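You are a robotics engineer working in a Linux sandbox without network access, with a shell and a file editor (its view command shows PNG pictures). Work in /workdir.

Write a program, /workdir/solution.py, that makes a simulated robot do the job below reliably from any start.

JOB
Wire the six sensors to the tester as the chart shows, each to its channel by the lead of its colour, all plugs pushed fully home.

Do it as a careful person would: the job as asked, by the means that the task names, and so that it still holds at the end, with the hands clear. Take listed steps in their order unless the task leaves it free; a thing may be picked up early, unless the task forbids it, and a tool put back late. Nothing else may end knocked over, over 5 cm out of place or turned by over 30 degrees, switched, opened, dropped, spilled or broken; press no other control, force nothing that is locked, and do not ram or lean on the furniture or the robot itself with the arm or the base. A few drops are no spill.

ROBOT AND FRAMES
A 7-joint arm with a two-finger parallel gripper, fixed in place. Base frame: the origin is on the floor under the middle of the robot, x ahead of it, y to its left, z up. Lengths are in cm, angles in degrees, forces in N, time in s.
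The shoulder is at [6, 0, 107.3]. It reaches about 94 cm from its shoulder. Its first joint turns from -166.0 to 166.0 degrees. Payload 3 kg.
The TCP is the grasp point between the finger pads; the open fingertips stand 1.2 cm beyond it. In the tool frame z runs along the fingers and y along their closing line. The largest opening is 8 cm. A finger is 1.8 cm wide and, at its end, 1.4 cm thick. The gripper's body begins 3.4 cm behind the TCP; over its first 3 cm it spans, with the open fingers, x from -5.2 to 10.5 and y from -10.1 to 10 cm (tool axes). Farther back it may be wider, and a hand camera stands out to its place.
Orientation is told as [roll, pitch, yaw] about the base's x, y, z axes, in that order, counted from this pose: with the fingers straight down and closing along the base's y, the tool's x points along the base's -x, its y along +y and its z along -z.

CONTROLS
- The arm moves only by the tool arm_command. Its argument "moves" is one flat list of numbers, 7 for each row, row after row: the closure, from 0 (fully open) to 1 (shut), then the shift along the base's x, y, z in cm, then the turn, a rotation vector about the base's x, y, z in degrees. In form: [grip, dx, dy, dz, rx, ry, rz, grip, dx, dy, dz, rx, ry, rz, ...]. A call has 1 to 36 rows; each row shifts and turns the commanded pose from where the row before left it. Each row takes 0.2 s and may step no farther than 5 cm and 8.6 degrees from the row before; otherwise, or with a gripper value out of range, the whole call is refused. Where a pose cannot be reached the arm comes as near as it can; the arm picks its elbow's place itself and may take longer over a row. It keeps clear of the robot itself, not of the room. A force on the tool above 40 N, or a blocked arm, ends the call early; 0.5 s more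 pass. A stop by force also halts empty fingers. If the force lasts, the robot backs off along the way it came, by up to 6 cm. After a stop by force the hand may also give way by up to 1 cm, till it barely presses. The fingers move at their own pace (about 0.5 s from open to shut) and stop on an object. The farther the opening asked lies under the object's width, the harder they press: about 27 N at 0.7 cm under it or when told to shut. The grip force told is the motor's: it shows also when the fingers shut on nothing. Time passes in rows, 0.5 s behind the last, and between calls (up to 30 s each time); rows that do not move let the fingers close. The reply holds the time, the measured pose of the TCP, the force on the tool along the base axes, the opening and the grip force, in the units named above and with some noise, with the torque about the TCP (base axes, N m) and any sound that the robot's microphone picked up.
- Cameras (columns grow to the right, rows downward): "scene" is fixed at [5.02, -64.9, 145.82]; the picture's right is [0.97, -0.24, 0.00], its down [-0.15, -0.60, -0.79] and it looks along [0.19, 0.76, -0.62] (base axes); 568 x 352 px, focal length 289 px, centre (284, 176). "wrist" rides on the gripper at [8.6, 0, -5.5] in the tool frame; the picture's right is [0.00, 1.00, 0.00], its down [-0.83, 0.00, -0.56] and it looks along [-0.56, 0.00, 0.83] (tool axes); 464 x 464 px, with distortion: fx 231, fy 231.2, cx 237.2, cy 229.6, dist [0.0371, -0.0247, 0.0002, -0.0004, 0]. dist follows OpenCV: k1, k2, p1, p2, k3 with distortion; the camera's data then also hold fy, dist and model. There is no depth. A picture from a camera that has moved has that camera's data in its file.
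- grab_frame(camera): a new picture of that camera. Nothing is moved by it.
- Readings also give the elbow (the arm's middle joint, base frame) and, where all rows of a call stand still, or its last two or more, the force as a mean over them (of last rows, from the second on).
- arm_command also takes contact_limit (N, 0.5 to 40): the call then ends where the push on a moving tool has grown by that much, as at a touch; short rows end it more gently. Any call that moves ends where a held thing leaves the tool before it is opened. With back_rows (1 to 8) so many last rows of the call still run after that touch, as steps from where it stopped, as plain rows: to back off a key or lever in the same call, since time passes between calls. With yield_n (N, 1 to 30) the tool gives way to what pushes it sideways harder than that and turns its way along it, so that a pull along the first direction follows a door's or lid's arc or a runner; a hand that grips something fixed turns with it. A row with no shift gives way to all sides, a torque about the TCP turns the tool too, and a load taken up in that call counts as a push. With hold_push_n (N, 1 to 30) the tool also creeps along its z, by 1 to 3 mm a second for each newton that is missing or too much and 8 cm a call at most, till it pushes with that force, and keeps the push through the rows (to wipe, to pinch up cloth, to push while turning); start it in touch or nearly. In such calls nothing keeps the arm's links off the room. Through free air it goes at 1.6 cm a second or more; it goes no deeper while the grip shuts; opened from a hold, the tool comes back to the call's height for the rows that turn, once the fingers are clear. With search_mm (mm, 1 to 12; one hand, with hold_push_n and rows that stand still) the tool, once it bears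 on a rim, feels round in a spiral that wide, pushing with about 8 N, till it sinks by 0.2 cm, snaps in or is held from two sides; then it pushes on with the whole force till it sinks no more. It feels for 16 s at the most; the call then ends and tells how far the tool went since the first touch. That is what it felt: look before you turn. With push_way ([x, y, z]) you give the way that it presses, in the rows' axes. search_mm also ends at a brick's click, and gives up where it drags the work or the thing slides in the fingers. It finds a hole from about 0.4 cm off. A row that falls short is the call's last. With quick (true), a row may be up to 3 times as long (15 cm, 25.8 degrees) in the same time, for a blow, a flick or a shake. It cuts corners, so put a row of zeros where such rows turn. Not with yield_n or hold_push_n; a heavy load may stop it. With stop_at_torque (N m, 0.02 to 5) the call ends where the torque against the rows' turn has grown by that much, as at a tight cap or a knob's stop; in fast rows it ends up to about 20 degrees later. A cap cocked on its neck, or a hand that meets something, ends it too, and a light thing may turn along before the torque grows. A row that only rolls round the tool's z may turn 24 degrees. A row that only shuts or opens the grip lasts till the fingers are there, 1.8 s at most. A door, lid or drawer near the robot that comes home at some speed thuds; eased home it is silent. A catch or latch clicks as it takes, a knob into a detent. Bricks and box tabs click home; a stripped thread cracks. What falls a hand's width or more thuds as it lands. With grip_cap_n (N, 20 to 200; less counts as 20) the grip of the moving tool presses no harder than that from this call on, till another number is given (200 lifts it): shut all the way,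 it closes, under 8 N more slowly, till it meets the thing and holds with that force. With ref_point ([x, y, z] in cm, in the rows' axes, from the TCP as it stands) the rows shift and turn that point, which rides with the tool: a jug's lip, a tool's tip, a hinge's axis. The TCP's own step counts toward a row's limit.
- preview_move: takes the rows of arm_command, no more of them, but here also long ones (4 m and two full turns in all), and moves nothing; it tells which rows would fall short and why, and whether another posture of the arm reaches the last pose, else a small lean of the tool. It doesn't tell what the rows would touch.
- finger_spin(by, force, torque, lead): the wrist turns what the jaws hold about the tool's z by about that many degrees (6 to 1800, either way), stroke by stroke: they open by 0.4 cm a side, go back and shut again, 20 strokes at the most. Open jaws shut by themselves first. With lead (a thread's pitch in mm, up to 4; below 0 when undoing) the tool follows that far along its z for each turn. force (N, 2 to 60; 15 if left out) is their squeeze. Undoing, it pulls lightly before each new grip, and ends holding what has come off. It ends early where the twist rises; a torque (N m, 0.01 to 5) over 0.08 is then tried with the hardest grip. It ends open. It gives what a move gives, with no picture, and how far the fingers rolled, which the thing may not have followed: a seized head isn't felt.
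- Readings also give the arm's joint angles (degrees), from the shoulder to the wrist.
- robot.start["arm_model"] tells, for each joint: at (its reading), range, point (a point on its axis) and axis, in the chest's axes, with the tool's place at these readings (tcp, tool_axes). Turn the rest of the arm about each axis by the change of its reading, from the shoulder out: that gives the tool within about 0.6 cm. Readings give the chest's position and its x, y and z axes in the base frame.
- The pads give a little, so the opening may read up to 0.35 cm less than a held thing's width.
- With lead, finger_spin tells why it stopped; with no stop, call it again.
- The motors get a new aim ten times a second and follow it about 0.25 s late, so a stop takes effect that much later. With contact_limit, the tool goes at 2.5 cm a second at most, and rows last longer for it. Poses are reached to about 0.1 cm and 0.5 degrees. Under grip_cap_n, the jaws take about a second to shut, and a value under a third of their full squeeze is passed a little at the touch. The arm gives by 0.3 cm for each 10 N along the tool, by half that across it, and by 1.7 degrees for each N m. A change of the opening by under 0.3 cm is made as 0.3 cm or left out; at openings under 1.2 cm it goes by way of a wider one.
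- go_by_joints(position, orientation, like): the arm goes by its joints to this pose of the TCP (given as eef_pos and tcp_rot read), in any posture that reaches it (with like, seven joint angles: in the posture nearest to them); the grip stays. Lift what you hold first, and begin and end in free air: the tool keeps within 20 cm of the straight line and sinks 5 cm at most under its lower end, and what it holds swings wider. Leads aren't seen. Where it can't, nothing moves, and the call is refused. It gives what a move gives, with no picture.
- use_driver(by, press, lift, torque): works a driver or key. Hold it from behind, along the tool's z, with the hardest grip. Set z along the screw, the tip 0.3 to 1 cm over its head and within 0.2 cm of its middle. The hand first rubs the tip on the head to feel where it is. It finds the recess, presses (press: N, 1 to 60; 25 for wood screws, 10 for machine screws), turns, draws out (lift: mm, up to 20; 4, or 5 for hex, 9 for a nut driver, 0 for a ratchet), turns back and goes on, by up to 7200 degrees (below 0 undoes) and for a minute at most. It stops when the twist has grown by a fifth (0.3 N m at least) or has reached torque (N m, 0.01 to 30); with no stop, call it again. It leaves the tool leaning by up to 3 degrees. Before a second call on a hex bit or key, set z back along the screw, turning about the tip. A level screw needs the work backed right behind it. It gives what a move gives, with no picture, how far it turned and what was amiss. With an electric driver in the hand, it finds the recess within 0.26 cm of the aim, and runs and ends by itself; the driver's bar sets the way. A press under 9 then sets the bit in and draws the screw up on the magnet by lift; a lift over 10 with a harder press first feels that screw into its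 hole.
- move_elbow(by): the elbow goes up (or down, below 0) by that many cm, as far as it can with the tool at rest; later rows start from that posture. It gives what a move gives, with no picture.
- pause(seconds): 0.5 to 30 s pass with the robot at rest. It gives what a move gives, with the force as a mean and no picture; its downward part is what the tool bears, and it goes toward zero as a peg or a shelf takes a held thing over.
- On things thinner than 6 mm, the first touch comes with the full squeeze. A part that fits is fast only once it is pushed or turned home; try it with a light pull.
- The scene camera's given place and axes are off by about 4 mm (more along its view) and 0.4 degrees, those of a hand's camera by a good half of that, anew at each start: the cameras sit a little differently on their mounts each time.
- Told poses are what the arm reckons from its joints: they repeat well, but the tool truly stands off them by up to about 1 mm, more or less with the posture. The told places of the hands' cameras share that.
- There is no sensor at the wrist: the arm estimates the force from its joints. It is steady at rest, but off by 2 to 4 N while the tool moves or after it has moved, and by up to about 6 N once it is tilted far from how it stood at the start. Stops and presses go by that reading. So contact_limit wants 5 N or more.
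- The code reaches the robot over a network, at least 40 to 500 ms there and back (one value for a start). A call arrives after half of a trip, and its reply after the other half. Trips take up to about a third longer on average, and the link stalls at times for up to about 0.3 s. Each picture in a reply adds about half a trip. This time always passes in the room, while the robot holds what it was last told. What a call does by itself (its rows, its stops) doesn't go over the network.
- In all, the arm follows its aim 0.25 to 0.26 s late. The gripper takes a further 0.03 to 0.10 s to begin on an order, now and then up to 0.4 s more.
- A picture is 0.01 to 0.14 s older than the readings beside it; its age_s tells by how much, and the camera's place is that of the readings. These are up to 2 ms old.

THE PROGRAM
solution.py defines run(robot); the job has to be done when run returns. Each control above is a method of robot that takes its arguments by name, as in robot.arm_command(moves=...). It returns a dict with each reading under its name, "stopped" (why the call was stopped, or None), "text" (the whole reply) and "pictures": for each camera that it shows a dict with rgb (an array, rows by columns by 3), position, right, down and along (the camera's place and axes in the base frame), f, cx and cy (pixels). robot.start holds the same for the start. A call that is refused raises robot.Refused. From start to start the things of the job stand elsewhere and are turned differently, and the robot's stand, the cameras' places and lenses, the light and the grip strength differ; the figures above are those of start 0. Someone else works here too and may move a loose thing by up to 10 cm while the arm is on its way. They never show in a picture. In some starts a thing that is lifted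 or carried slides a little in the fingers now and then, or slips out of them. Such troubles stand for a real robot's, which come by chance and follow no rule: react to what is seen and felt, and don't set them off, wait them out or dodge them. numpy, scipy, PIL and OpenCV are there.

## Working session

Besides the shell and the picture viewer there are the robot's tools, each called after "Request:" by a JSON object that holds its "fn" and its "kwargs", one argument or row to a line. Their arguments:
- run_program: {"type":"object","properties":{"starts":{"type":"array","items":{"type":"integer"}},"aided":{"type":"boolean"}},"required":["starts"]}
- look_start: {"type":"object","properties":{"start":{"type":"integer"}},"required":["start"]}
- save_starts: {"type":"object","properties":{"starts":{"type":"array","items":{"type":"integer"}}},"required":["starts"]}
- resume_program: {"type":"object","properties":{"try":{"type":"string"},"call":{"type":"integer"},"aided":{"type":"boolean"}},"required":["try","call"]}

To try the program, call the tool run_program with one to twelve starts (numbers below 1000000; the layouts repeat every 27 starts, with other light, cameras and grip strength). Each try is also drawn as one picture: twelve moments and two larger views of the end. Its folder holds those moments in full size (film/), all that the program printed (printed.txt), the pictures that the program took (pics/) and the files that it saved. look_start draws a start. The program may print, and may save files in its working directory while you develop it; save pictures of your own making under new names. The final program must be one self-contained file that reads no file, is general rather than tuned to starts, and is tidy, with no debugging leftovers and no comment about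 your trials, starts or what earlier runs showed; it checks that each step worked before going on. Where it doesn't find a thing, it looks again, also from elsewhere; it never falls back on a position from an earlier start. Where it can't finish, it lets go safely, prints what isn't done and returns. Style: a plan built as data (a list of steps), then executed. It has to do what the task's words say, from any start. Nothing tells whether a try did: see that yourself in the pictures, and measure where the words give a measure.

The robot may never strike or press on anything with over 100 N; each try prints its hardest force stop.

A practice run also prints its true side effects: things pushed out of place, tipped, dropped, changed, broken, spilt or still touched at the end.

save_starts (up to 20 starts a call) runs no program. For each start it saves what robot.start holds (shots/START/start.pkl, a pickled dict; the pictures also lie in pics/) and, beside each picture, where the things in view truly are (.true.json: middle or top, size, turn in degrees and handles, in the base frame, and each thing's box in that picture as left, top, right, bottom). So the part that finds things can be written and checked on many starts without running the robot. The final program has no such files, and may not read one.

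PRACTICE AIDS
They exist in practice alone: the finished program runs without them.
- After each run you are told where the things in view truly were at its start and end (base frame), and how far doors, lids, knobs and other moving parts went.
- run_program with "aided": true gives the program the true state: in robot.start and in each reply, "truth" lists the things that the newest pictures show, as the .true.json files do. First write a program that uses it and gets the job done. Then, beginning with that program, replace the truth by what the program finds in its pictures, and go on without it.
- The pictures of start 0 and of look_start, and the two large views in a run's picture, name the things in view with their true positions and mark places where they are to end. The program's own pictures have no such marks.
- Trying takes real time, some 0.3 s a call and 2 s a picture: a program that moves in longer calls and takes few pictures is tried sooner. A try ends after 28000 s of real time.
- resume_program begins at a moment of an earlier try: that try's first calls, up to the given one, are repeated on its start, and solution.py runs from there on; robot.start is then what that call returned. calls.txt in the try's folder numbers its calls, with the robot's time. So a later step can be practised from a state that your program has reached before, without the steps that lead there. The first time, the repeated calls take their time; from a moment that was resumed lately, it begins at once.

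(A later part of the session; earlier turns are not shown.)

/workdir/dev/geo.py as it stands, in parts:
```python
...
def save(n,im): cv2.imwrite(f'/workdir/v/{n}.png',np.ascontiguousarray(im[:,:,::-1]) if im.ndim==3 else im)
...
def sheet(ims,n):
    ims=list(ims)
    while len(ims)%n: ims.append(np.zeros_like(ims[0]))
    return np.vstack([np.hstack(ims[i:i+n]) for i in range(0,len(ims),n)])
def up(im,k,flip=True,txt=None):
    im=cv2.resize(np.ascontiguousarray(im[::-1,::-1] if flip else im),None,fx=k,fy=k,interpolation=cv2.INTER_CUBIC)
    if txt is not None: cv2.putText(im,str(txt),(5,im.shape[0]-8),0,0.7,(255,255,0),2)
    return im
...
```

View /workdir/runs/020_start41032/film.png

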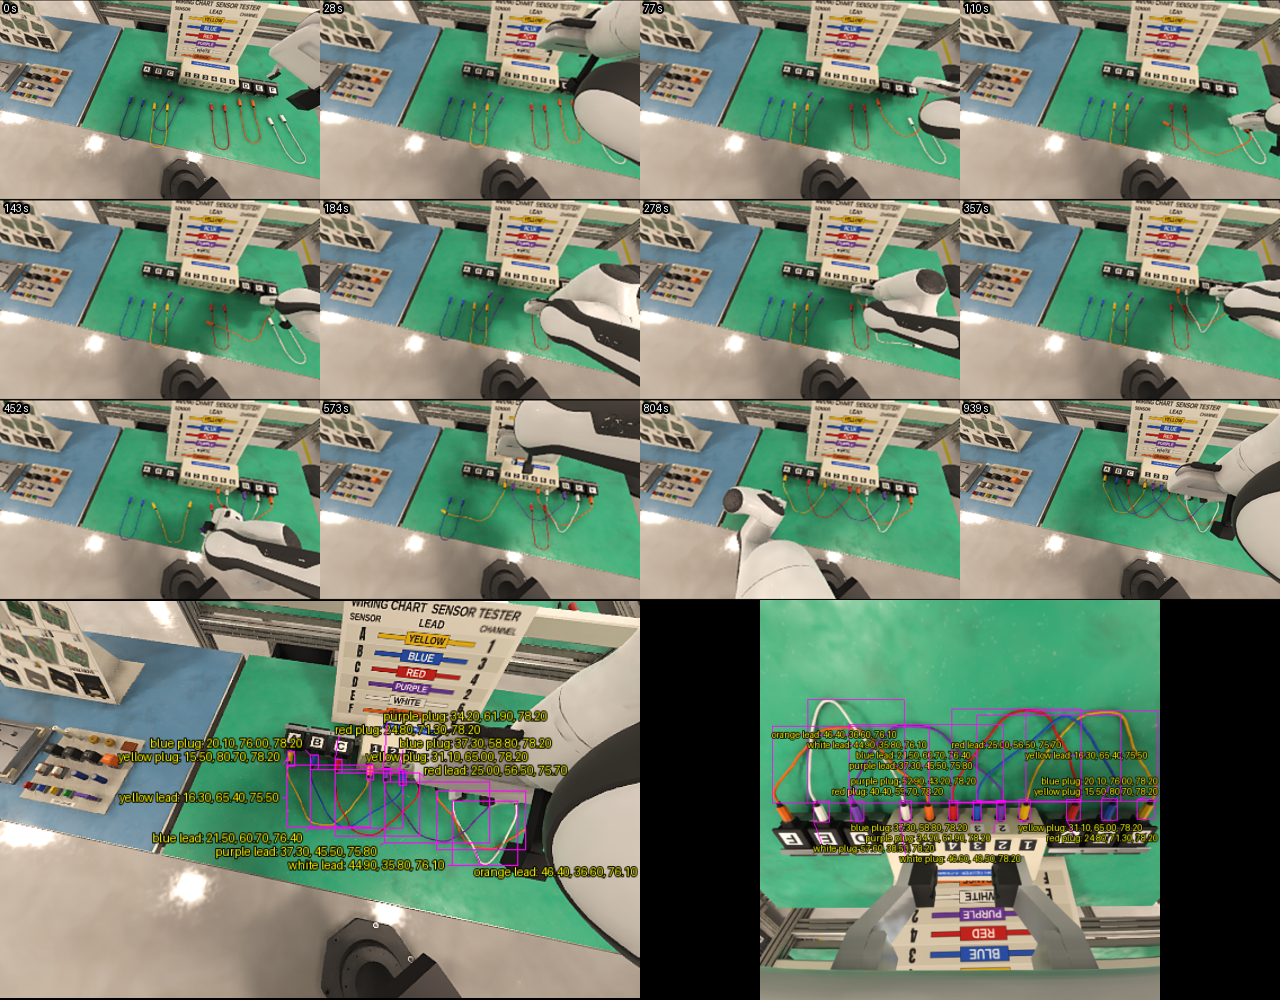

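```bash
cd /workdir; cat > dev/fin.py <<'E'
from tst import *
import sys
from PIL import Image
ims=[]
for d in sorted(glob.glob(f'/workdir/runs/{sys.argv[1]}*')):
    P=sorted(glob.glob(d+'/pics/*_wrist.png')); seq=''
    for p in P:
        j=json.load(open(p[:-3]+'json')); z=j['position'][2]-74; a=j['along'][2]
        seq+='L' if z>45 else 'H' if abs(z-15.6)<0.5 and abs(a+0.9)<0.015 else 'g' if z<13.5 and a>-0.85 else 's' if z>21.5 else '.'
    print(d[-5:],seq[7:],seq[12:].count('L'),seq.count('H'),seq[10:].count('g'))
    for p in P[-2:]:
        im=np.array(Image.open(p).convert('RGB'))[::-1,::-1][90:260,80:400]
        ims.append(up(np.ascontiguousarray(im),0.95,txt=d[-5:]))
save('a',sheet(ims,6))
E
cd dev; python3 fin.py 020
```

```text
41013 gssss.gLH..gH..gLH..gH..gLH..gH..gLH..gH..gLH..gH....gLH..gH..... 6 12 12
41016 .gg.gsssss.gLH..gH..gLH..gH..gLH..gH..gLH..gH..gLH..gH..gLH..gH..... 6 12 13
41017 gsssss.gLH..gH...gLH..gH..gLH..gH..gLH..gH..gLH..gH..gLH..gH..... 6 12 12
41023 gsssss.gLH..gH..gLH..gH..gLH..gH..gLH..gH...gLH..gH..gLH..gH..... 6 12 12
41024 gsssss.gLH..gH..gLH..gH..gLH..gH...gLH..gH..gLH..gH..gLH..gH..... 6 12 12
41028 gsssss.gLH..gH..gLH..gH.gH..gLH..gH..gLH..gH..gLH..gH..gLH..gH..... 6 13 13
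41031 .....sssss.gLH..gH..gLH..gH..gLH..gH....gLH..gH..gLH..gH..gLH..gH..... 6 12 12
41032 gsssss.gLHH...gH..gLHH..gH..gLH..gH..gLH...gH..gLH..gH..gLH..gH..... 6 14 12
41036 .gg.gsssss.gLH..gH..gLH..gH..gLH..gH..gLH..gH..gLH..gH..gLH..gH..... 6 12 13
41037 .gg.gssss.gLH..gH..gLH..gH..gLH..gH...gLH..gH..gLH..gH..gLH..gH..... 6 12 13
41039 .....sssss.gLH..gH..gLH..gH..gLH..gH..gLH..gH..gLH..gH..gLH..gH..... 6 12 12
41041 .gg.gssss.gLH..gH..gLH..gH..gLH..gH..gLH..gH..gLH..gH....gLH..gH..... 6 12 13
```

View /workdir/v/a.png

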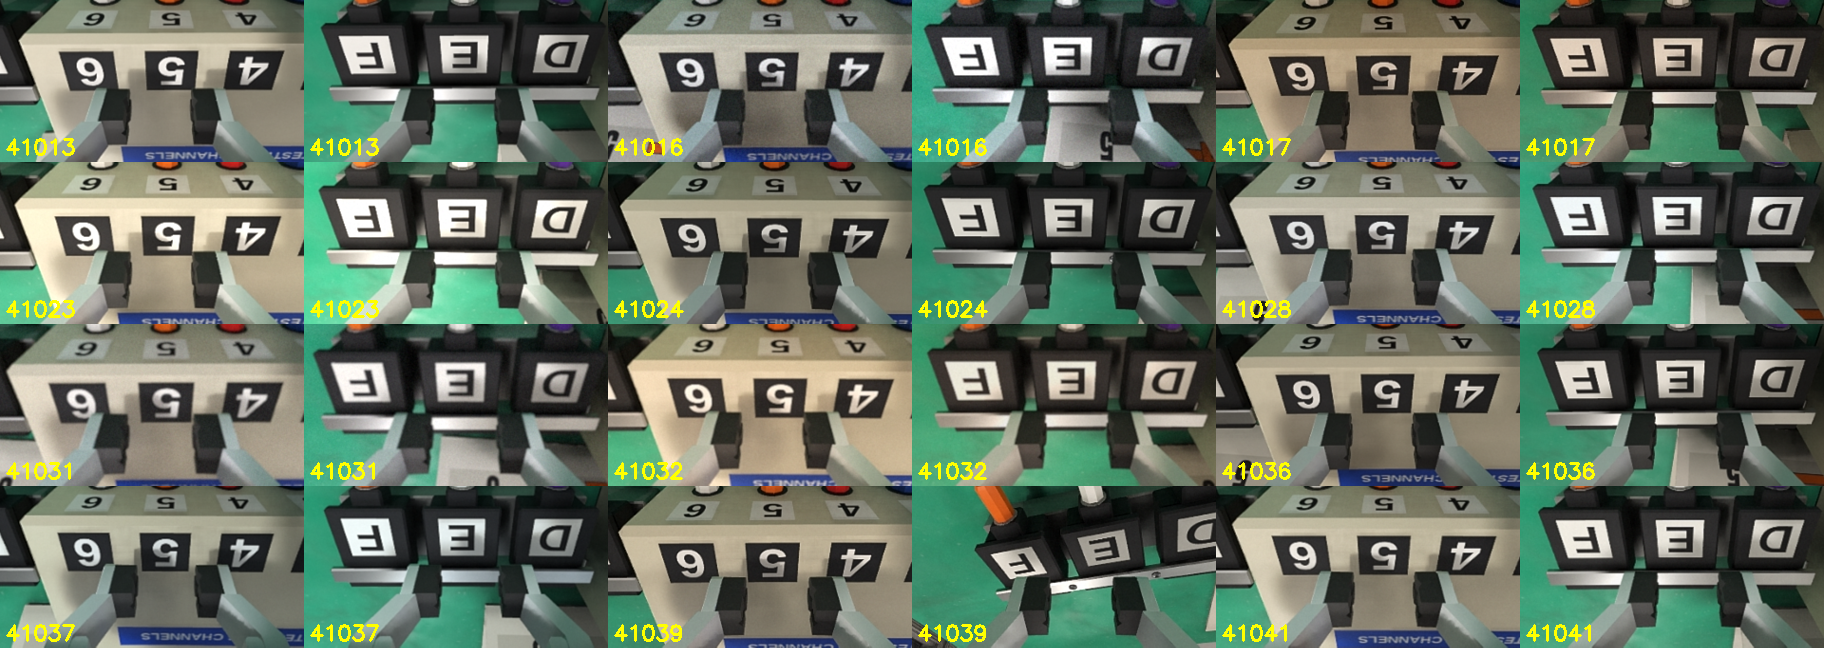

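```bash
cd /workdir/dev; sed -i 's/\[::-1,::-1\]\[90:260,80:400\]/[130:320,80:400]/' fin.py; python3 fin.py 020 >/dev/null; cp ../v/a.png ../v/b.png; cat > seq.py <<'E'
from tst import *
from PIL import Image
ims=[]
for run,idx in (('41028',range(27,35)),('41032',list(range(15,20))+list(range(26,29)))):
    P=sorted(glob.glob(f'/workdir/runs/020_start{run}/pics/*_wrist.png'))
    ims+=[up(np.array(Image.open(P[i]).convert('RGB'))[:400],0.5,txt=run+'/'+os.path.basename(P[i])[:3]) for i in idx]
save('a',sheet(ims,8))
E
python3 seq.py
```

```text
(no output)
```

View /workdir/v/b.png

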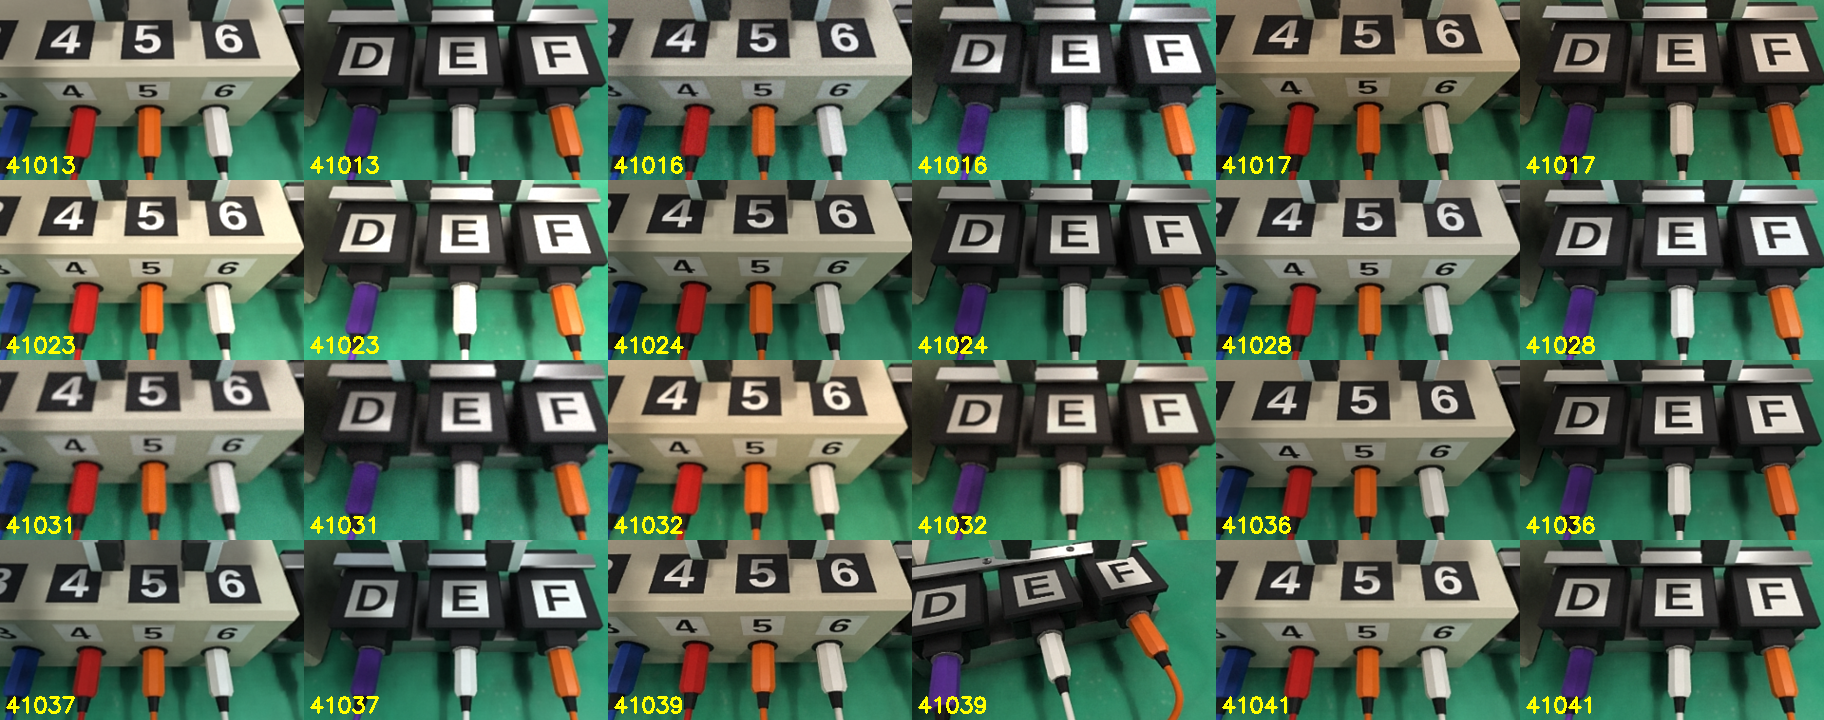

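View /workdir/v/a.png

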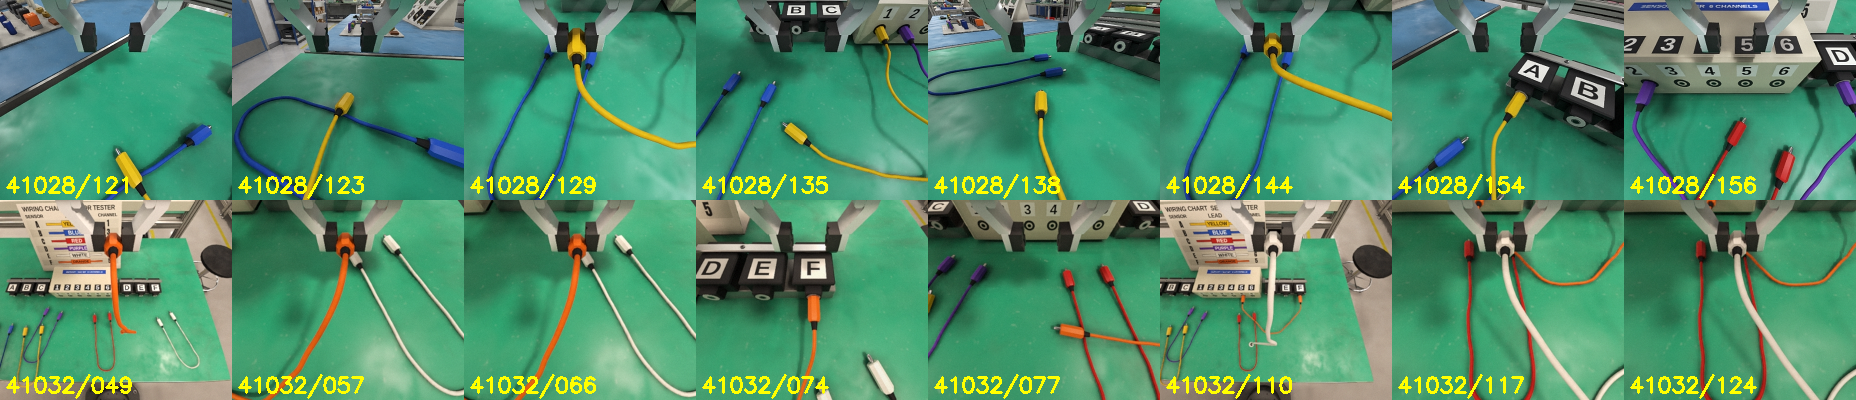

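Request:
{"fn": "run_program", "kwargs": {
  "starts": [54002,54005,54006,54007,54008,54009,54012,54013,54014,54017,54021,54025],
  "aided": false
}}

```text
start 54002: the program ran to its end; ended at 791 s after 285 calls; force stops 0; side effects: none; picture: runs/021_start54002/film.png
truly, at the start (base frame, cm): yellow lead middle [47.5, 44.9, 74.3]; yellow plug middle [60.5, 45.8, 74.7], turned -103.0 degrees; yellow plug middle [57.8, 39.1, 74.7], turned -95.0 degrees; blue lead middle [47.0, 48.4, 74.6]; blue plug middle [53.9, 57.9, 74.7], turned -58.0 degrees; blue plug middle [59.1, 53.2, 74.7], turned -57.0 degrees; red lead middle [51.8, 7.3, 74.3]; red plug middle [63.0, 11.5, 74.7], turned -79.0 degrees; red plug middle [64.3, 4.6, 74.7], turned -79.0 degrees; purple lead middle [46.8, 28.9, 74.3]; purple plug middle [58.5, 24.5, 74.7], turned -127.0 degrees; purple plug middle [54.3, 18.9, 74.7], turned -127.0 degrees; white lead middle [59.3, -30.9, 74.3]; orange lead middle [40.5, 1.6, 74.3]; orange plug middle [52.9, 2.0, 74.7], turned -104.0 degrees; orange plug middle [51.2, -4.8, 74.7], turned -104.0 degrees
truly, at the end (base frame, cm): yellow lead middle [57.7, 39.7, 75.6]; yellow plug middle [68.0, 51.1, 78.2], turned -90.0 degrees; yellow plug middle [68.0, 29.0, 78.2], turned -91.0 degrees; blue lead middle [58.0, 32.4, 76.6]; blue plug middle [68.0, 20.2, 78.2], turned -90.0 degrees; blue plug middle [68.0, 44.5, 78.2], turned 90.0 degrees; red lead middle [58.0, 26.2, 75.9]; red plug middle [68.0, 15.8, 78.2], turned 90.0 degrees; red plug middle [68.0, 37.9, 78.2], turned -90.0 degrees; purple lead middle [58.8, 11.6, 76.3]; purple plug middle [68.0, -1.9, 78.2], turned -90.0 degrees; purple plug middle [68.0, 24.6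, 78.2], turned 90.0 degrees; white lead middle [56.9, -0.2, 75.6]; white plug middle [68.0, 7.0, 78.2], turned -90.0 degrees; white plug middle [68.0, -8.5, 78.2], turned -90.0 degrees; orange lead middle [58.9, -2.1, 75.9]

start 54005: the program ran to its end; ended at 844 s after 300 calls; force stops 0; side effects: none; picture: runs/021_start54005/film.png
truly, at the start (base frame, cm): yellow lead middle [2.8, 53.9, 74.3]; yellow plug middle [13.1, 60.9, 74.7], turned -72.0 degrees; yellow plug middle [15.3, 54.2, 74.7], turned -72.0 degrees; blue lead middle [-1.5, 69.9, 74.3]; blue plug middle [1.9, 81.9, 74.7], turned -32.0 degrees; blue plug middle [7.9, 78.1, 74.7], turned -32.0 degrees; red lead middle [27.9, 30.4, 74.4]; red plug middle [32.0, 42.2, 74.7], turned -37.0 degrees; red plug middle [37.7, 38.0, 74.7], turned -36.0 degrees; purple lead middle [21.6, 45.2, 74.3]; purple plug middle [25.3, 57.1, 74.7], turned -34.0 degrees; purple plug middle [31.1, 53.2, 74.7], turned -34.0 degrees; white lead middle [62.0, 14.1, 74.3]; white plug middle [59.7, 26.4, 74.7], turned -6.0 degrees; white plug middle [66.7, 25.6, 74.7], turned -6.0 degrees; orange lead middle [33.9, 34.6, 74.3]
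truly, at the end (base frame, cm): yellow lead middle [12.7, 61.8, 75.7]; yellow plug middle [11.9, 77.1, 78.2], turned -45.0 degrees; yellow plug middle [27.5, 61.5, 78.2], turned -45.0 degrees; blue lead middle [17.9, 56.9, 76.7]; blue plug middle [33.7, 55.3, 78.2], turned -45.0 degrees; blue plug middle [16.6, 72.5, 78.2], turned 135.0 degrees; red lead middle [21.5, 53.2, 76.1]; red plug middle [36.9, 52.2, 78.2], turned -45.0 degrees; red plug middle [21.2, 67.8, 78.2], turned 135.0 degrees; purple lead middle [33.4, 42.1, 75.9]; purple plug middle [30.6, 58.4, 78.2], turned -45.0 degrees; purple plug middle [49.4, 39.7, 78.2], turned -46.0 degrees; white lead middle [41.1, 32.4, 75.9]; white plug middle [54.1, 35.0, 78.2], turned 135.0 degrees; white plug middle [43.1, 45.9, 78.2], turned -45.0 degrees; orange lead middle [43.0, 32.7, 75.8]

start 54006: the program ran to its end; ended at 791 s after 290 calls; force stops 0; side effects: none; picture: runs/021_start54006/film.png
truly, at the start (base frame, cm): yellow lead middle [13.9, 37.3, 74.3]; yellow plug middle [17.0, 49.4, 74.7], turned -31.0 degrees; yellow plug middle [23.1, 45.8, 74.7], turned -31.0 degrees; blue lead middle [1.5, 54.3, 74.3]; blue plug middle [4.7, 66.3, 74.7], turned -31.0 degrees; blue plug middle [10.7, 62.7, 74.7], turned -31.0 degrees; red lead middle [32.7, 37.3, 74.3]; red plug middle [42.9, 44.7, 74.7], turned -71.0 degrees; red plug middle [45.1, 38.0, 74.7], turned -72.0 degrees; purple lead middle [24.3, 29.8, 74.4]; purple plug middle [33.3, 38.5, 74.7], turned -58.0 degrees; purple plug middle [36.2, 32.6, 74.7], turned -62.0 degrees; white lead middle [42.6, 5.1, 74.2]; white plug middle [51.3, 14.0, 74.7], turned -61.0 degrees; white plug middle [54.7, 7.9, 74.7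], turned -61.0 degrees; orange lead middle [48.1, 21.2, 74.3]
truly, at the end (base frame, cm): yellow lead middle [19.7, 54.8, 75.7]; yellow plug middle [19.0, 70.1, 78.2], turned -45.0 degrees; yellow plug middle [34.6, 54.5, 78.2], turned -46.0 degrees; blue lead middle [25.1, 50.3, 76.1]; blue plug middle [40.8, 48.2, 78.2], turned -45.0 degrees; blue plug middle [23.6, 65.4, 78.2], turned 135.0 degrees; red lead middle [29.3, 45.5, 75.9]; red plug middle [43.9, 45.1, 78.2], turned 135.0 degrees; red plug middle [28.3, 60.7, 78.2], turned -45.0 degrees; purple lead middle [40.6, 34.9, 76.1]; purple plug middle [37.7, 51.3, 78.2], turned -44.0 degrees; purple plug middle [56.4, 32.6, 78.2], turned -45.0 degrees; white lead middle [47.5, 25.8, 75.8]; white plug middle [50.2, 38.9, 78.2], turned -45.0 degrees; white plug middle [61.1, 27.9, 78.2], turned -45.0 degrees; orange lead middle [50.0, 26.3, 75.7]

start 54007: the program ran to its end; ended at 908 s after 304 calls; force stops 0; side effects: none; picture: runs/021_start54007/film.png
truly, at the start (base frame, cm): yellow lead middle [7.7, 54.3, 74.4]; yellow plug middle [18.4, 60.6, 74.7], turned -74.0 degrees; yellow plug middle [20.2, 53.9, 74.7], turned -73.0 degrees; blue lead middle [3.2, 54.9, 74.4]; blue plug middle [2.6, 67.3, 74.7], turned -13.0 degrees; blue plug middle [9.3, 65.9, 74.7], turned -15.0 degrees; red lead middle [32.8, 29.9, 74.4]; red plug middle [37.3, 41.5, 74.7], turned -37.0 degrees; red plug middle [42.9, 37.2, 74.7], turned -39.0 degrees; purple lead middle [23.8, 50.9, 74.3]; purple plug middle [28.2, 62.9, 74.7], turned -43.0 degrees; purple plug middle [33.3, 58.1, 74.7], turned -43.0 degrees; white lead middle [51.8, 5.7, 74.3]; white plug middle [51.6, 18.1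, 74.7], turned -16.0 degrees; white plug middle [58.3, 16.2, 74.7], turned -16.0 degrees; orange lead middle [41.3, 28.1, 74.3]
truly, at the end (base frame, cm): yellow lead middle [19.7, 61.9, 75.6]; yellow plug middle [19.0, 77.1, 78.2], turned -45.0 degrees; yellow plug middle [34.6, 61.5, 78.2], turned -45.0 degrees; blue lead middle [25.4, 56.5, 76.0]; blue plug middle [23.6, 72.5, 78.2], turned -45.0 degrees; blue plug middle [40.8, 55.3, 78.2], turned -45.0 degrees; red lead middle [28.4, 52.9, 76.0]; red plug middle [28.3, 67.8, 78.2], turned -45.0 degrees; red plug middle [43.9, 52.2, 78.2], turned -46.0 degrees; purple lead middle [40.7, 42.1, 75.8]; purple plug middle [37.7, 58.4, 78.2], turned -45.0 degrees; purple plug middle [56.4, 39.7, 78.2], turned -46.0 degrees; white lead middle [47.7, 32.8, 75.6]; white plug middle [50.2, 46.0, 78.2], turned -45.0 degrees; white plug middle [61.1, 35.0, 78.2], turned -45.0 degrees; orange lead middle [50.2, 33.3, 75.8]

start 54008: the program ran to its end; ended at 818 s after 284 calls; force stops 0; side effects: none; picture: runs/021_start54008/film.png
truly, at the start (base frame, cm): yellow lead middle [25.7, 46.8, 74.3]; yellow plug middle [24.1, 59.1, 74.7], turned -9.0 degrees; yellow plug middle [31.0, 58.0, 74.7], turned -9.0 degrees; blue lead middle [5.0, 71.0, 74.3]; red lead middle [41.1, 35.5, 74.4]; red plug middle [45.1, 47.8, 74.7], turned -46.0 degrees; red plug middle [49.9, 42.8, 74.7], turned -46.0 degrees; purple lead middle [34.1, 30.7, 74.3]; purple plug middle [39.7, 41.8, 74.7], turned -43.0 degrees; purple plug middle [44.8, 37.1, 74.7], turned -43.0 degrees; white lead middle [49.9, 10.1, 74.3]; white plug middle [60.2, 17.1, 74.7], turned -72.0 degrees; white plug middle [62.3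, 10.5, 74.7], turned -72.0 degrees; orange lead middle [50.2, 24.4, 74.3]; orange plug middle [59.2, 32.9, 74.7], turned -63.0 degrees; orange plug middle [62.4, 26.7, 74.7], turned -63.0 degrees
truly, at the end (base frame, cm): yellow lead middle [23.3, 58.3, 75.6]; yellow plug middle [22.5, 73.6, 78.2], turned -45.0 degrees; yellow plug middle [38.1, 58.0, 78.2], turned -45.0 degrees; blue lead middle [28.6, 53.5, 76.4]; blue plug middle [44.4, 51.7, 78.2], turned -45.0 degrees; blue plug middle [27.2, 68.9, 78.2], turned 135.0 degrees; red lead middle [32.4, 49.8, 75.6]; red plug middle [47.5, 48.6, 78.2], turned -45.0 degrees; red plug middle [31.9, 64.2, 78.2], turned 135.0 degrees; purple lead middle [44.2, 38.5, 75.8]; purple plug middle [41.3, 54.8, 78.2], turned -45.0 degrees; purple plug middle [60.0, 36.1, 78.2], turned -46.0 degrees; white lead middle [52.0, 28.8, 76.0]; white plug middle [64.7, 31.4, 78.2], turned 135.0 degrees; white plug middle [53.7, 42.4, 78.2], turned -44.0 degrees; orange lead middle [53.5, 29.3, 75.7]

start 54009: the program ran to its end; ended at 859 s after 300 calls; force stops 0; side effects: none; picture: runs/021_start54009/film.png
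truly, at the start (base frame, cm): yellow lead middle [18.1, 51.0, 74.4]; yellow plug middle [20.6, 63.2, 74.7], turned -25.0 degrees; yellow plug middle [26.7, 60.0, 74.7], turned -33.0 degrees; blue lead middle [0.8, 63.2, 74.3]; blue plug middle [7.4, 73.7, 74.7], turned -48.0 degrees; blue plug middle [12.0, 68.5, 74.7], turned -48.0 degrees; red lead middle [33.6, 42.7, 74.3]; red plug middle [42.7, 51.3, 74.7], turned -63.0 degrees; red plug middle [45.9, 45.0, 74.7], turned -63.0 degrees; purple lead middle [20.6, 42.5, 74.5]; purple plug middle [29.7, 50.7, 74.7], turned -67.0 degrees; purple plug middle [33.1, 44.6, 74.7], turned -64.0 degrees; white lead middle [63.9, 15.8, 74.3]; white plug middle [65.0, 28.2, 74.7], turned -22.0 degrees; white plug middle [71.5, 25.6, 74.7], turned -22.0 degrees; orange lead middle [46.6, 26.0, 74.3]
truly, at the end (base frame, cm): yellow lead middle [19.7, 61.8, 75.7]; yellow plug middle [19.0, 77.1, 78.2], turned -45.0 degrees; yellow plug middle [34.6, 61.5, 78.2], turned -46.0 degrees; blue lead middle [25.0, 57.1, 76.4]; blue plug middle [40.8, 55.3, 78.2], turned -45.0 degrees; blue plug middle [23.6, 72.5, 78.2], turned 135.0 degrees; red lead middle [29.2, 52.6, 76.0]; red plug middle [43.9, 52.2, 78.2], turned 135.0 degrees; red plug middle [28.3, 67.8, 78.2], turned -45.0 degrees; purple lead middle [40.0, 43.0, 76.3]; purple plug middle [37.7, 58.3, 78.2], turned -43.0 degrees; purple plug middle [56.4, 39.7, 78.2], turned 132.0 degrees; white lead middle [48.4, 32.2, 76.1]; white plug middle [61.1, 35.0, 78.2], turned 135.0 degrees; white plug middle [50.2, 46.0, 78.2], turned -45.0 degrees; orange lead middle [50.0, 33.4, 76.1]

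start 54012: the program ran to its end; ended at 847 s after 297 calls; force stops 0; side effects: none; picture: runs/021_start54012/film.png
truly, at the start (base frame, cm): yellow lead middle [20.9, 41.5, 74.3]; yellow plug middle [21.0, 53.9, 74.7], turned -17.0 degrees; yellow plug middle [27.7, 51.9, 74.7], turned -17.0 degrees; blue lead middle [10.6, 57.4, 74.3]; blue plug middle [13.6, 69.5, 74.7], turned -30.0 degrees; blue plug middle [19.6, 65.9, 74.7], turned -30.0 degrees; red lead middle [44.6, 30.7, 74.3]; red plug middle [50.9, 41.4, 74.7], turned -47.0 degrees; red plug middle [55.7, 36.3, 74.7], turned -47.0 degrees; purple lead middle [35.8, 34.2, 74.3]; purple plug middle [39.7, 46.0, 74.7], turned -35.0 degrees; purple plug middle [45.4, 42.0, 74.7], turned -35.0 degrees; white lead middle [46.7, 8.5, 74.3]; white plug middle [57.2, 15.1, 74.7], turned -74.0 degrees; white plug middle [59.2, 8.4, 74.7], turned -74.0 degrees; orange lead middle [52.5, 21.6, 74.3]
truly, at the end (base frame, cm): yellow lead middle [26.4, 55.2, 75.6]; yellow plug middle [26.1, 70.0, 78.2], turned -44.0 degrees; yellow plug middle [41.7, 54.4, 78.2], turned -46.0 degrees; blue lead middle [32.1, 49.8, 76.4]; blue plug middle [47.9, 48.2, 78.2], turned -45.0 degrees; blue plug middle [30.7, 65.4, 78.2], turned 135.0 degrees; red lead middle [35.6, 45.8, 75.7]; red plug middle [35.4, 60.7, 78.1], turned -45.0 degrees; red plug middle [51.0, 45.1, 78.2], turned -45.0 degrees; purple lead middle [47.8, 35.8, 75.8]; purple plug middle [63.5, 32.6, 78.2], turned -45.0 degrees; purple plug middle [44.8, 51.3, 78.2], turned 135.0 degrees; white lead middle [54.5, 25.8, 75.8]; white plug middle [57.2, 38.9, 78.2], turned -45.0 degrees; white plug middle [68.2, 27.9,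 78.2], turned -45.0 degrees; orange lead middle [57.2, 25.7, 75.6]

start 54013: the program ran to its end; ended at 853 s after 297 calls; force stops 0; side effects: none; picture: runs/021_start54013/film.png
truly, at the start (base frame, cm): yellow lead middle [25.1, 60.1, 74.3]; yellow plug middle [33.9, 69.0, 74.7], turned -61.0 degrees; yellow plug middle [37.3, 62.8, 74.7], turned -61.0 degrees; blue lead middle [18.3, 57.6, 74.4]; blue plug middle [24.8, 68.4, 74.7], turned -46.0 degrees; blue plug middle [29.3, 63.1, 74.7], turned -49.0 degrees; red lead middle [45.4, 42.9, 74.3]; red plug middle [54.3, 51.7, 74.7], turned -62.0 degrees; red plug middle [57.6, 45.5, 74.7], turned -62.0 degrees; purple lead middle [34.3, 46.2, 74.3]; purple plug middle [40.9, 56.8, 74.7], turned -48.0 degrees; purple plug middle [45.6, 51.6, 74.7], turned -48.0 degrees; white lead middle [61.7, 26.0, 74.3]; white plug middle [72.6, 31.8, 74.7], turned -77.0 degrees; white plug middle [74.1, 25.0, 74.7], turned -77.0 degrees; orange lead middle [52.0, 25.2, 74.4]
truly, at the end (base frame, cm): yellow lead middle [30.3, 65.2, 75.8]; yellow plug middle [29.6, 80.7, 78.2], turned -45.0 degrees; yellow plug middle [45.2, 65.1, 78.2], turned -45.0 degrees; blue lead middle [35.7, 60.4, 76.1]; blue plug middle [34.3, 76.0, 78.2], turned -44.0 degrees; blue plug middle [51.4, 58.8, 78.2], turned -46.0 degrees; red lead middle [39.7, 56.6, 75.7]; red plug middle [54.5, 55.7, 78.2], turned 134.0 degrees; red plug middle [38.9, 71.3, 78.3], turned -44.0 degrees; purple lead middle [51.0, 46.1, 76.4]; purple plug middle [67.1, 43.2, 78.2], turned -45.0 degrees; purple plug middle [48.3, 61.9, 78.1], turned 135.0 degrees; white lead middle [59.1, 35.7, 75.9]; white plug middle [71.7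, 38.5, 78.1], turned 135.0 degrees; white plug middle [60.8, 49.5, 78.2], turned -45.0 degrees; orange lead middle [60.5, 36.8, 75.9]

start 54014: the program ran to its end; ended at 842 s after 288 calls; force stops 0; side effects: none; picture: runs/021_start54014/film.png
truly, at the start (base frame, cm): yellow lead middle [17.3, 39.6, 74.3]; yellow plug middle [18.3, 52.0, 74.7], turned -21.0 degrees; yellow plug middle [24.8, 49.5, 74.7], turned -21.0 degrees; blue lead middle [4.3, 51.6, 74.3]; blue plug middle [8.5, 63.3, 74.7], turned -36.0 degrees; blue plug middle [14.2, 59.2, 74.7], turned -36.0 degrees; red lead middle [35.4, 29.1, 74.3]; red plug middle [43.3, 38.8, 74.7], turned -55.0 degrees; red plug middle [47.3, 33.0, 74.7], turned -55.0 degrees; purple lead middle [33.1, 43.0, 74.3]; purple plug middle [35.3, 55.2, 74.7], turned -27.0 degrees; purple plug middle [41.5, 52.1, 74.7], turned -27.0 degrees; white lead middle [47.6, 8.6, 74.3]; white plug middle [55.8, 18.0, 74.7], turned -57.0 degrees; white plug middle [59.5, 12.1, 74.7], turned -57.0 degrees; orange lead middle [53.3, 22.5, 74.3]
truly, at the end (base frame, cm): yellow lead middle [23.4, 58.2, 75.5]; yellow plug middle [22.5, 73.6, 78.1], turned -45.0 degrees; yellow plug middle [38.1, 58.0, 78.2], turned -46.0 degrees; blue lead middle [28.6, 53.3, 76.8]; blue plug middle [44.4, 51.7, 78.2], turned -45.0 degrees; blue plug middle [27.2, 68.9, 78.2], turned 135.0 degrees; red lead middle [32.1, 49.4, 75.7]; red plug middle [31.9, 64.2, 78.2], turned -45.0 degrees; red plug middle [47.5, 48.6, 78.2], turned -45.0 degrees; purple lead middle [44.2, 39.2, 75.8]; purple plug middle [60.0, 36.1, 78.2], turned -45.0 degrees; purple plug middle [41.3, 54.8, 78.2], turned 135.0 degrees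; white lead middle [50.9, 29.4, 75.7]; white plug middle [53.7, 42.4, 78.2], turned -45.0 degrees; white plug middle [64.7, 31.4, 78.2], turned -45.0 degrees; orange lead middle [53.5, 29.4, 75.5]

start 54017: the program ran to its end; ended at 912 s after 300 calls; force stops 0; side effects: none; picture: runs/021_start54017/film.png
truly, at the start (base frame, cm): yellow lead middle [12.4, 37.4, 74.3]; yellow plug middle [10.8, 49.7, 74.7], turned -9.0 degrees; yellow plug middle [17.7, 48.7, 74.7], turned -9.0 degrees; blue lead middle [-2.4, 75.1, 74.3]; blue plug middle [9.0, 80.0, 74.7], turned -83.0 degrees; blue plug middle [9.9, 73.1, 74.7], turned -83.0 degrees; red lead middle [29.1, 31.7, 74.3]; red plug middle [36.0, 42.1, 74.7], turned -50.0 degrees; red plug middle [40.5, 36.7, 74.7], turned -50.0 degrees; purple lead middle [24.7, 40.8, 74.3]; purple plug middle [29.3, 52.4, 74.7], turned -38.0 degrees; purple plug middle [34.8, 48.0, 74.7], turned -38.0 degrees; white lead middle [47.6, 12.4, 74.4]; white plug middle [55.0, 22.4, 74.7], turned -50.0 degrees; white plug middle [59.3, 16.9, 74.7], turned -54.0 degrees; orange lead middle [41.0, 18.1, 74.4]
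truly, at the end (base frame, cm): yellow lead middle [15.7, 59.0, 76.0]; yellow plug middle [31.1, 58.0, 78.2], turned -45.0 degrees; yellow plug middle [15.4, 73.6, 78.2], turned 135.0 degrees; blue lead middle [21.9, 53.0, 76.2]; blue plug middle [20.1, 68.9, 78.2], turned -45.0 degrees; blue plug middle [37.3, 51.8, 78.2], turned -45.0 degrees; red lead middle [25.7, 49.0, 75.4]; red plug middle [24.8, 64.3, 78.2], turned -45.0 degrees; red plug middle [40.4, 48.7, 78.2], turned -45.0 degrees; purple lead middle [36.7, 39.1, 75.7]; purple plug middle [34.2, 54.8, 78.2], turned -44.0 degrees; purple plug middle [52.9, 36.1, 78.2], turned -45.0 degrees; white lead middle [45.1, 28.5, 76.0]; white plug middle [57.6, 31.5, 78.2], turned 135.0 degrees; white plug middle [46.6, 42.4, 78.2], turned -45.0 degrees; orange lead middle [46.1, 29.9, 76.2]

start 54021: the program ran to its end; ended at 968 s after 369 calls; force stops 0; side effects: none; picture: runs/021_start54021/film.png
truly, at the start (base frame, cm): yellow lead middle [4.5, 52.2, 74.3]; yellow plug middle [12.3, 61.9, 74.7], turned -56.0 degrees; yellow plug middle [16.3, 56.1, 74.7], turned -55.0 degrees; blue lead middle [-7.8, 61.2, 74.2]; blue plug middle [0.4, 70.5, 74.7], turned -58.0 degrees; blue plug middle [4.2, 64.6, 74.7], turned -58.0 degrees; red lead middle [37.2, 39.4, 74.3]; red plug middle [37.5, 51.8, 74.7], turned -18.0 degrees; red plug middle [44.2, 49.7, 74.7], turned -18.0 degrees; purple lead middle [16.6, 58.9, 74.3]; purple plug middle [25.5, 67.6, 74.7], turned -62.0 degrees; purple plug middle [28.8, 61.4, 74.7], turned -62.0 degrees; white lead middle [33.4, 19.3, 74.1]; white plug middle [41.7, 28.6, 74.7], turned -58.0 degrees; white plug middle [45.3, 22.6,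 74.7], turned -58.0 degrees; orange lead middle [38.4, 27.7, 74.9]
truly, at the end (base frame, cm): yellow lead middle [16.0, 66.0, 75.8]; yellow plug middle [31.1, 65.0, 78.2], turned -45.0 degrees; yellow plug middle [15.5, 80.7, 78.2], turned 135.0 degrees; blue lead middle [21.4, 60.6, 77.1]; blue plug middle [37.3, 58.8, 78.2], turned -45.0 degrees; blue plug middle [20.1, 76.0, 78.2], turned 135.0 degrees; red lead middle [25.9, 41.0, 74.5]; red plug middle [33.7, 49.4, 75.3], turned -66.0 degrees; red plug middle [35.5, 47.8, 74.7], turned -41.0 degrees; purple lead middle [37.1, 45.7, 75.8]; purple plug middle [34.2, 61.9, 78.2], turned -45.0 degrees; purple plug middle [52.9, 43.2, 78.2], turned -45.0 degrees; white lead middle [43.9, 36.4, 75.8]; white plug middle [46.7, 49.5, 78.2], turned -45.0 degrees; white plug middle [57.6, 38.5, 78.2], turned -45.0 degrees; orange lead middle [47.2, 35.8, 75.9]
Not done: could not connect the red lead
Not done: the red lead is not in socket C
Not done: the red lead is not in socket 4

start 54025: the program ran to its end; ended at 765 s after 281 calls; force stops 0; side effects: none; picture: runs/021_start54025/film.png
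truly, at the start (base frame, cm): yellow lead middle [20.8, 59.9, 74.3]; yellow plug middle [32.1, 65.1, 74.7], turned -49.0 degrees; blue lead middle [3.5, 68.9, 74.3]; red lead middle [39.2, 31.4, 74.3]; red plug middle [41.0, 43.8, 74.7], turned -24.0 degrees; red plug middle [47.4, 40.9, 74.7], turned -24.0 degrees; purple lead middle [32.5, 50.8, 74.3]; purple plug middle [42.7, 58.0, 74.7], turned -71.0 degrees; purple plug middle [44.9, 51.4, 74.7], turned -71.0 degrees; white lead middle [64.8, 17.2, 74.3]; white plug middle [74.6, 24.9, 74.7], turned -68.0 degrees; white plug middle [77.2, 18.4, 74.7], turned -68.0 degrees; orange lead middle [50.4, 20.3, 74.3]; orange plug middle [48.3, 32.6, 74.7], turned -7.0 degrees; orange plug middle [55.3, 31.7, 74.7], turned -7.0 degrees
truly, at the end (base frame, cm): yellow lead middle [26.3, 62.3, 75.6]; yellow plug middle [26.0, 77.1, 78.2], turned -45.0 degrees; yellow plug middle [41.7, 61.5, 78.2], turned -45.0 degrees; blue lead middle [32.4, 56.5, 76.2]; blue plug middle [30.7, 72.5, 78.2], turned -45.0 degrees; blue plug middle [47.9, 55.3, 78.2], turned -45.0 degrees; red lead middle [36.4, 52.7, 75.5]; red plug middle [51.0, 52.2, 78.2], turned 135.0 degrees; red plug middle [35.4, 67.8, 78.2], turned -45.0 degrees; purple lead middle [47.6, 42.2, 75.9]; purple plug middle [44.8, 58.4, 78.2], turned -45.0 degrees; purple plug middle [63.5, 39.7, 78.2], turned -45.0 degrees; white lead middle [54.5, 33.1, 75.6]; white plug middle [57.2, 46.0, 78.2], turned -45.0 degrees; white plug middle [68.2, 35.0, 78.2], turned -45.0 degrees; orange lead middle [57.2, 33.3, 75.8]
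```

```bash
cd /workdir; md5sum solution.py; cat src/[1-9]*.py | md5sum; ls runs | tail -30; wc -l src/*.py
```

```text
b1a5bed19363c722869434bcc95ab9fb  solution.py
b1a5bed19363c722869434bcc95ab9fb  -
019_start30031
019_start30033
019_start30037
019_start30040
019_start30044
019_start30046
020_start41013
020_start41016
020_start41017
020_start41023
020_start41024
020_start41028
020_start41031
020_start41032
020_start41036
020_start41037
020_start41039
020_start41041
021_start54002
021_start54005
021_start54006
021_start54007
021_start54008
021_start54009
021_start54012
021_start54013
021_start54014
021_start54017
021_start54021
021_start54025
   64 src/10_head.py
  145 src/20_geom.py
  151 src/30_arm.py
  123 src/40_rig.py
   86 src/50_chart.py
  266 src/60_plugs.py
   74 src/70_grasps.py
  521 src/80_job.py
   46 src/90_run.py
 1476 total
```

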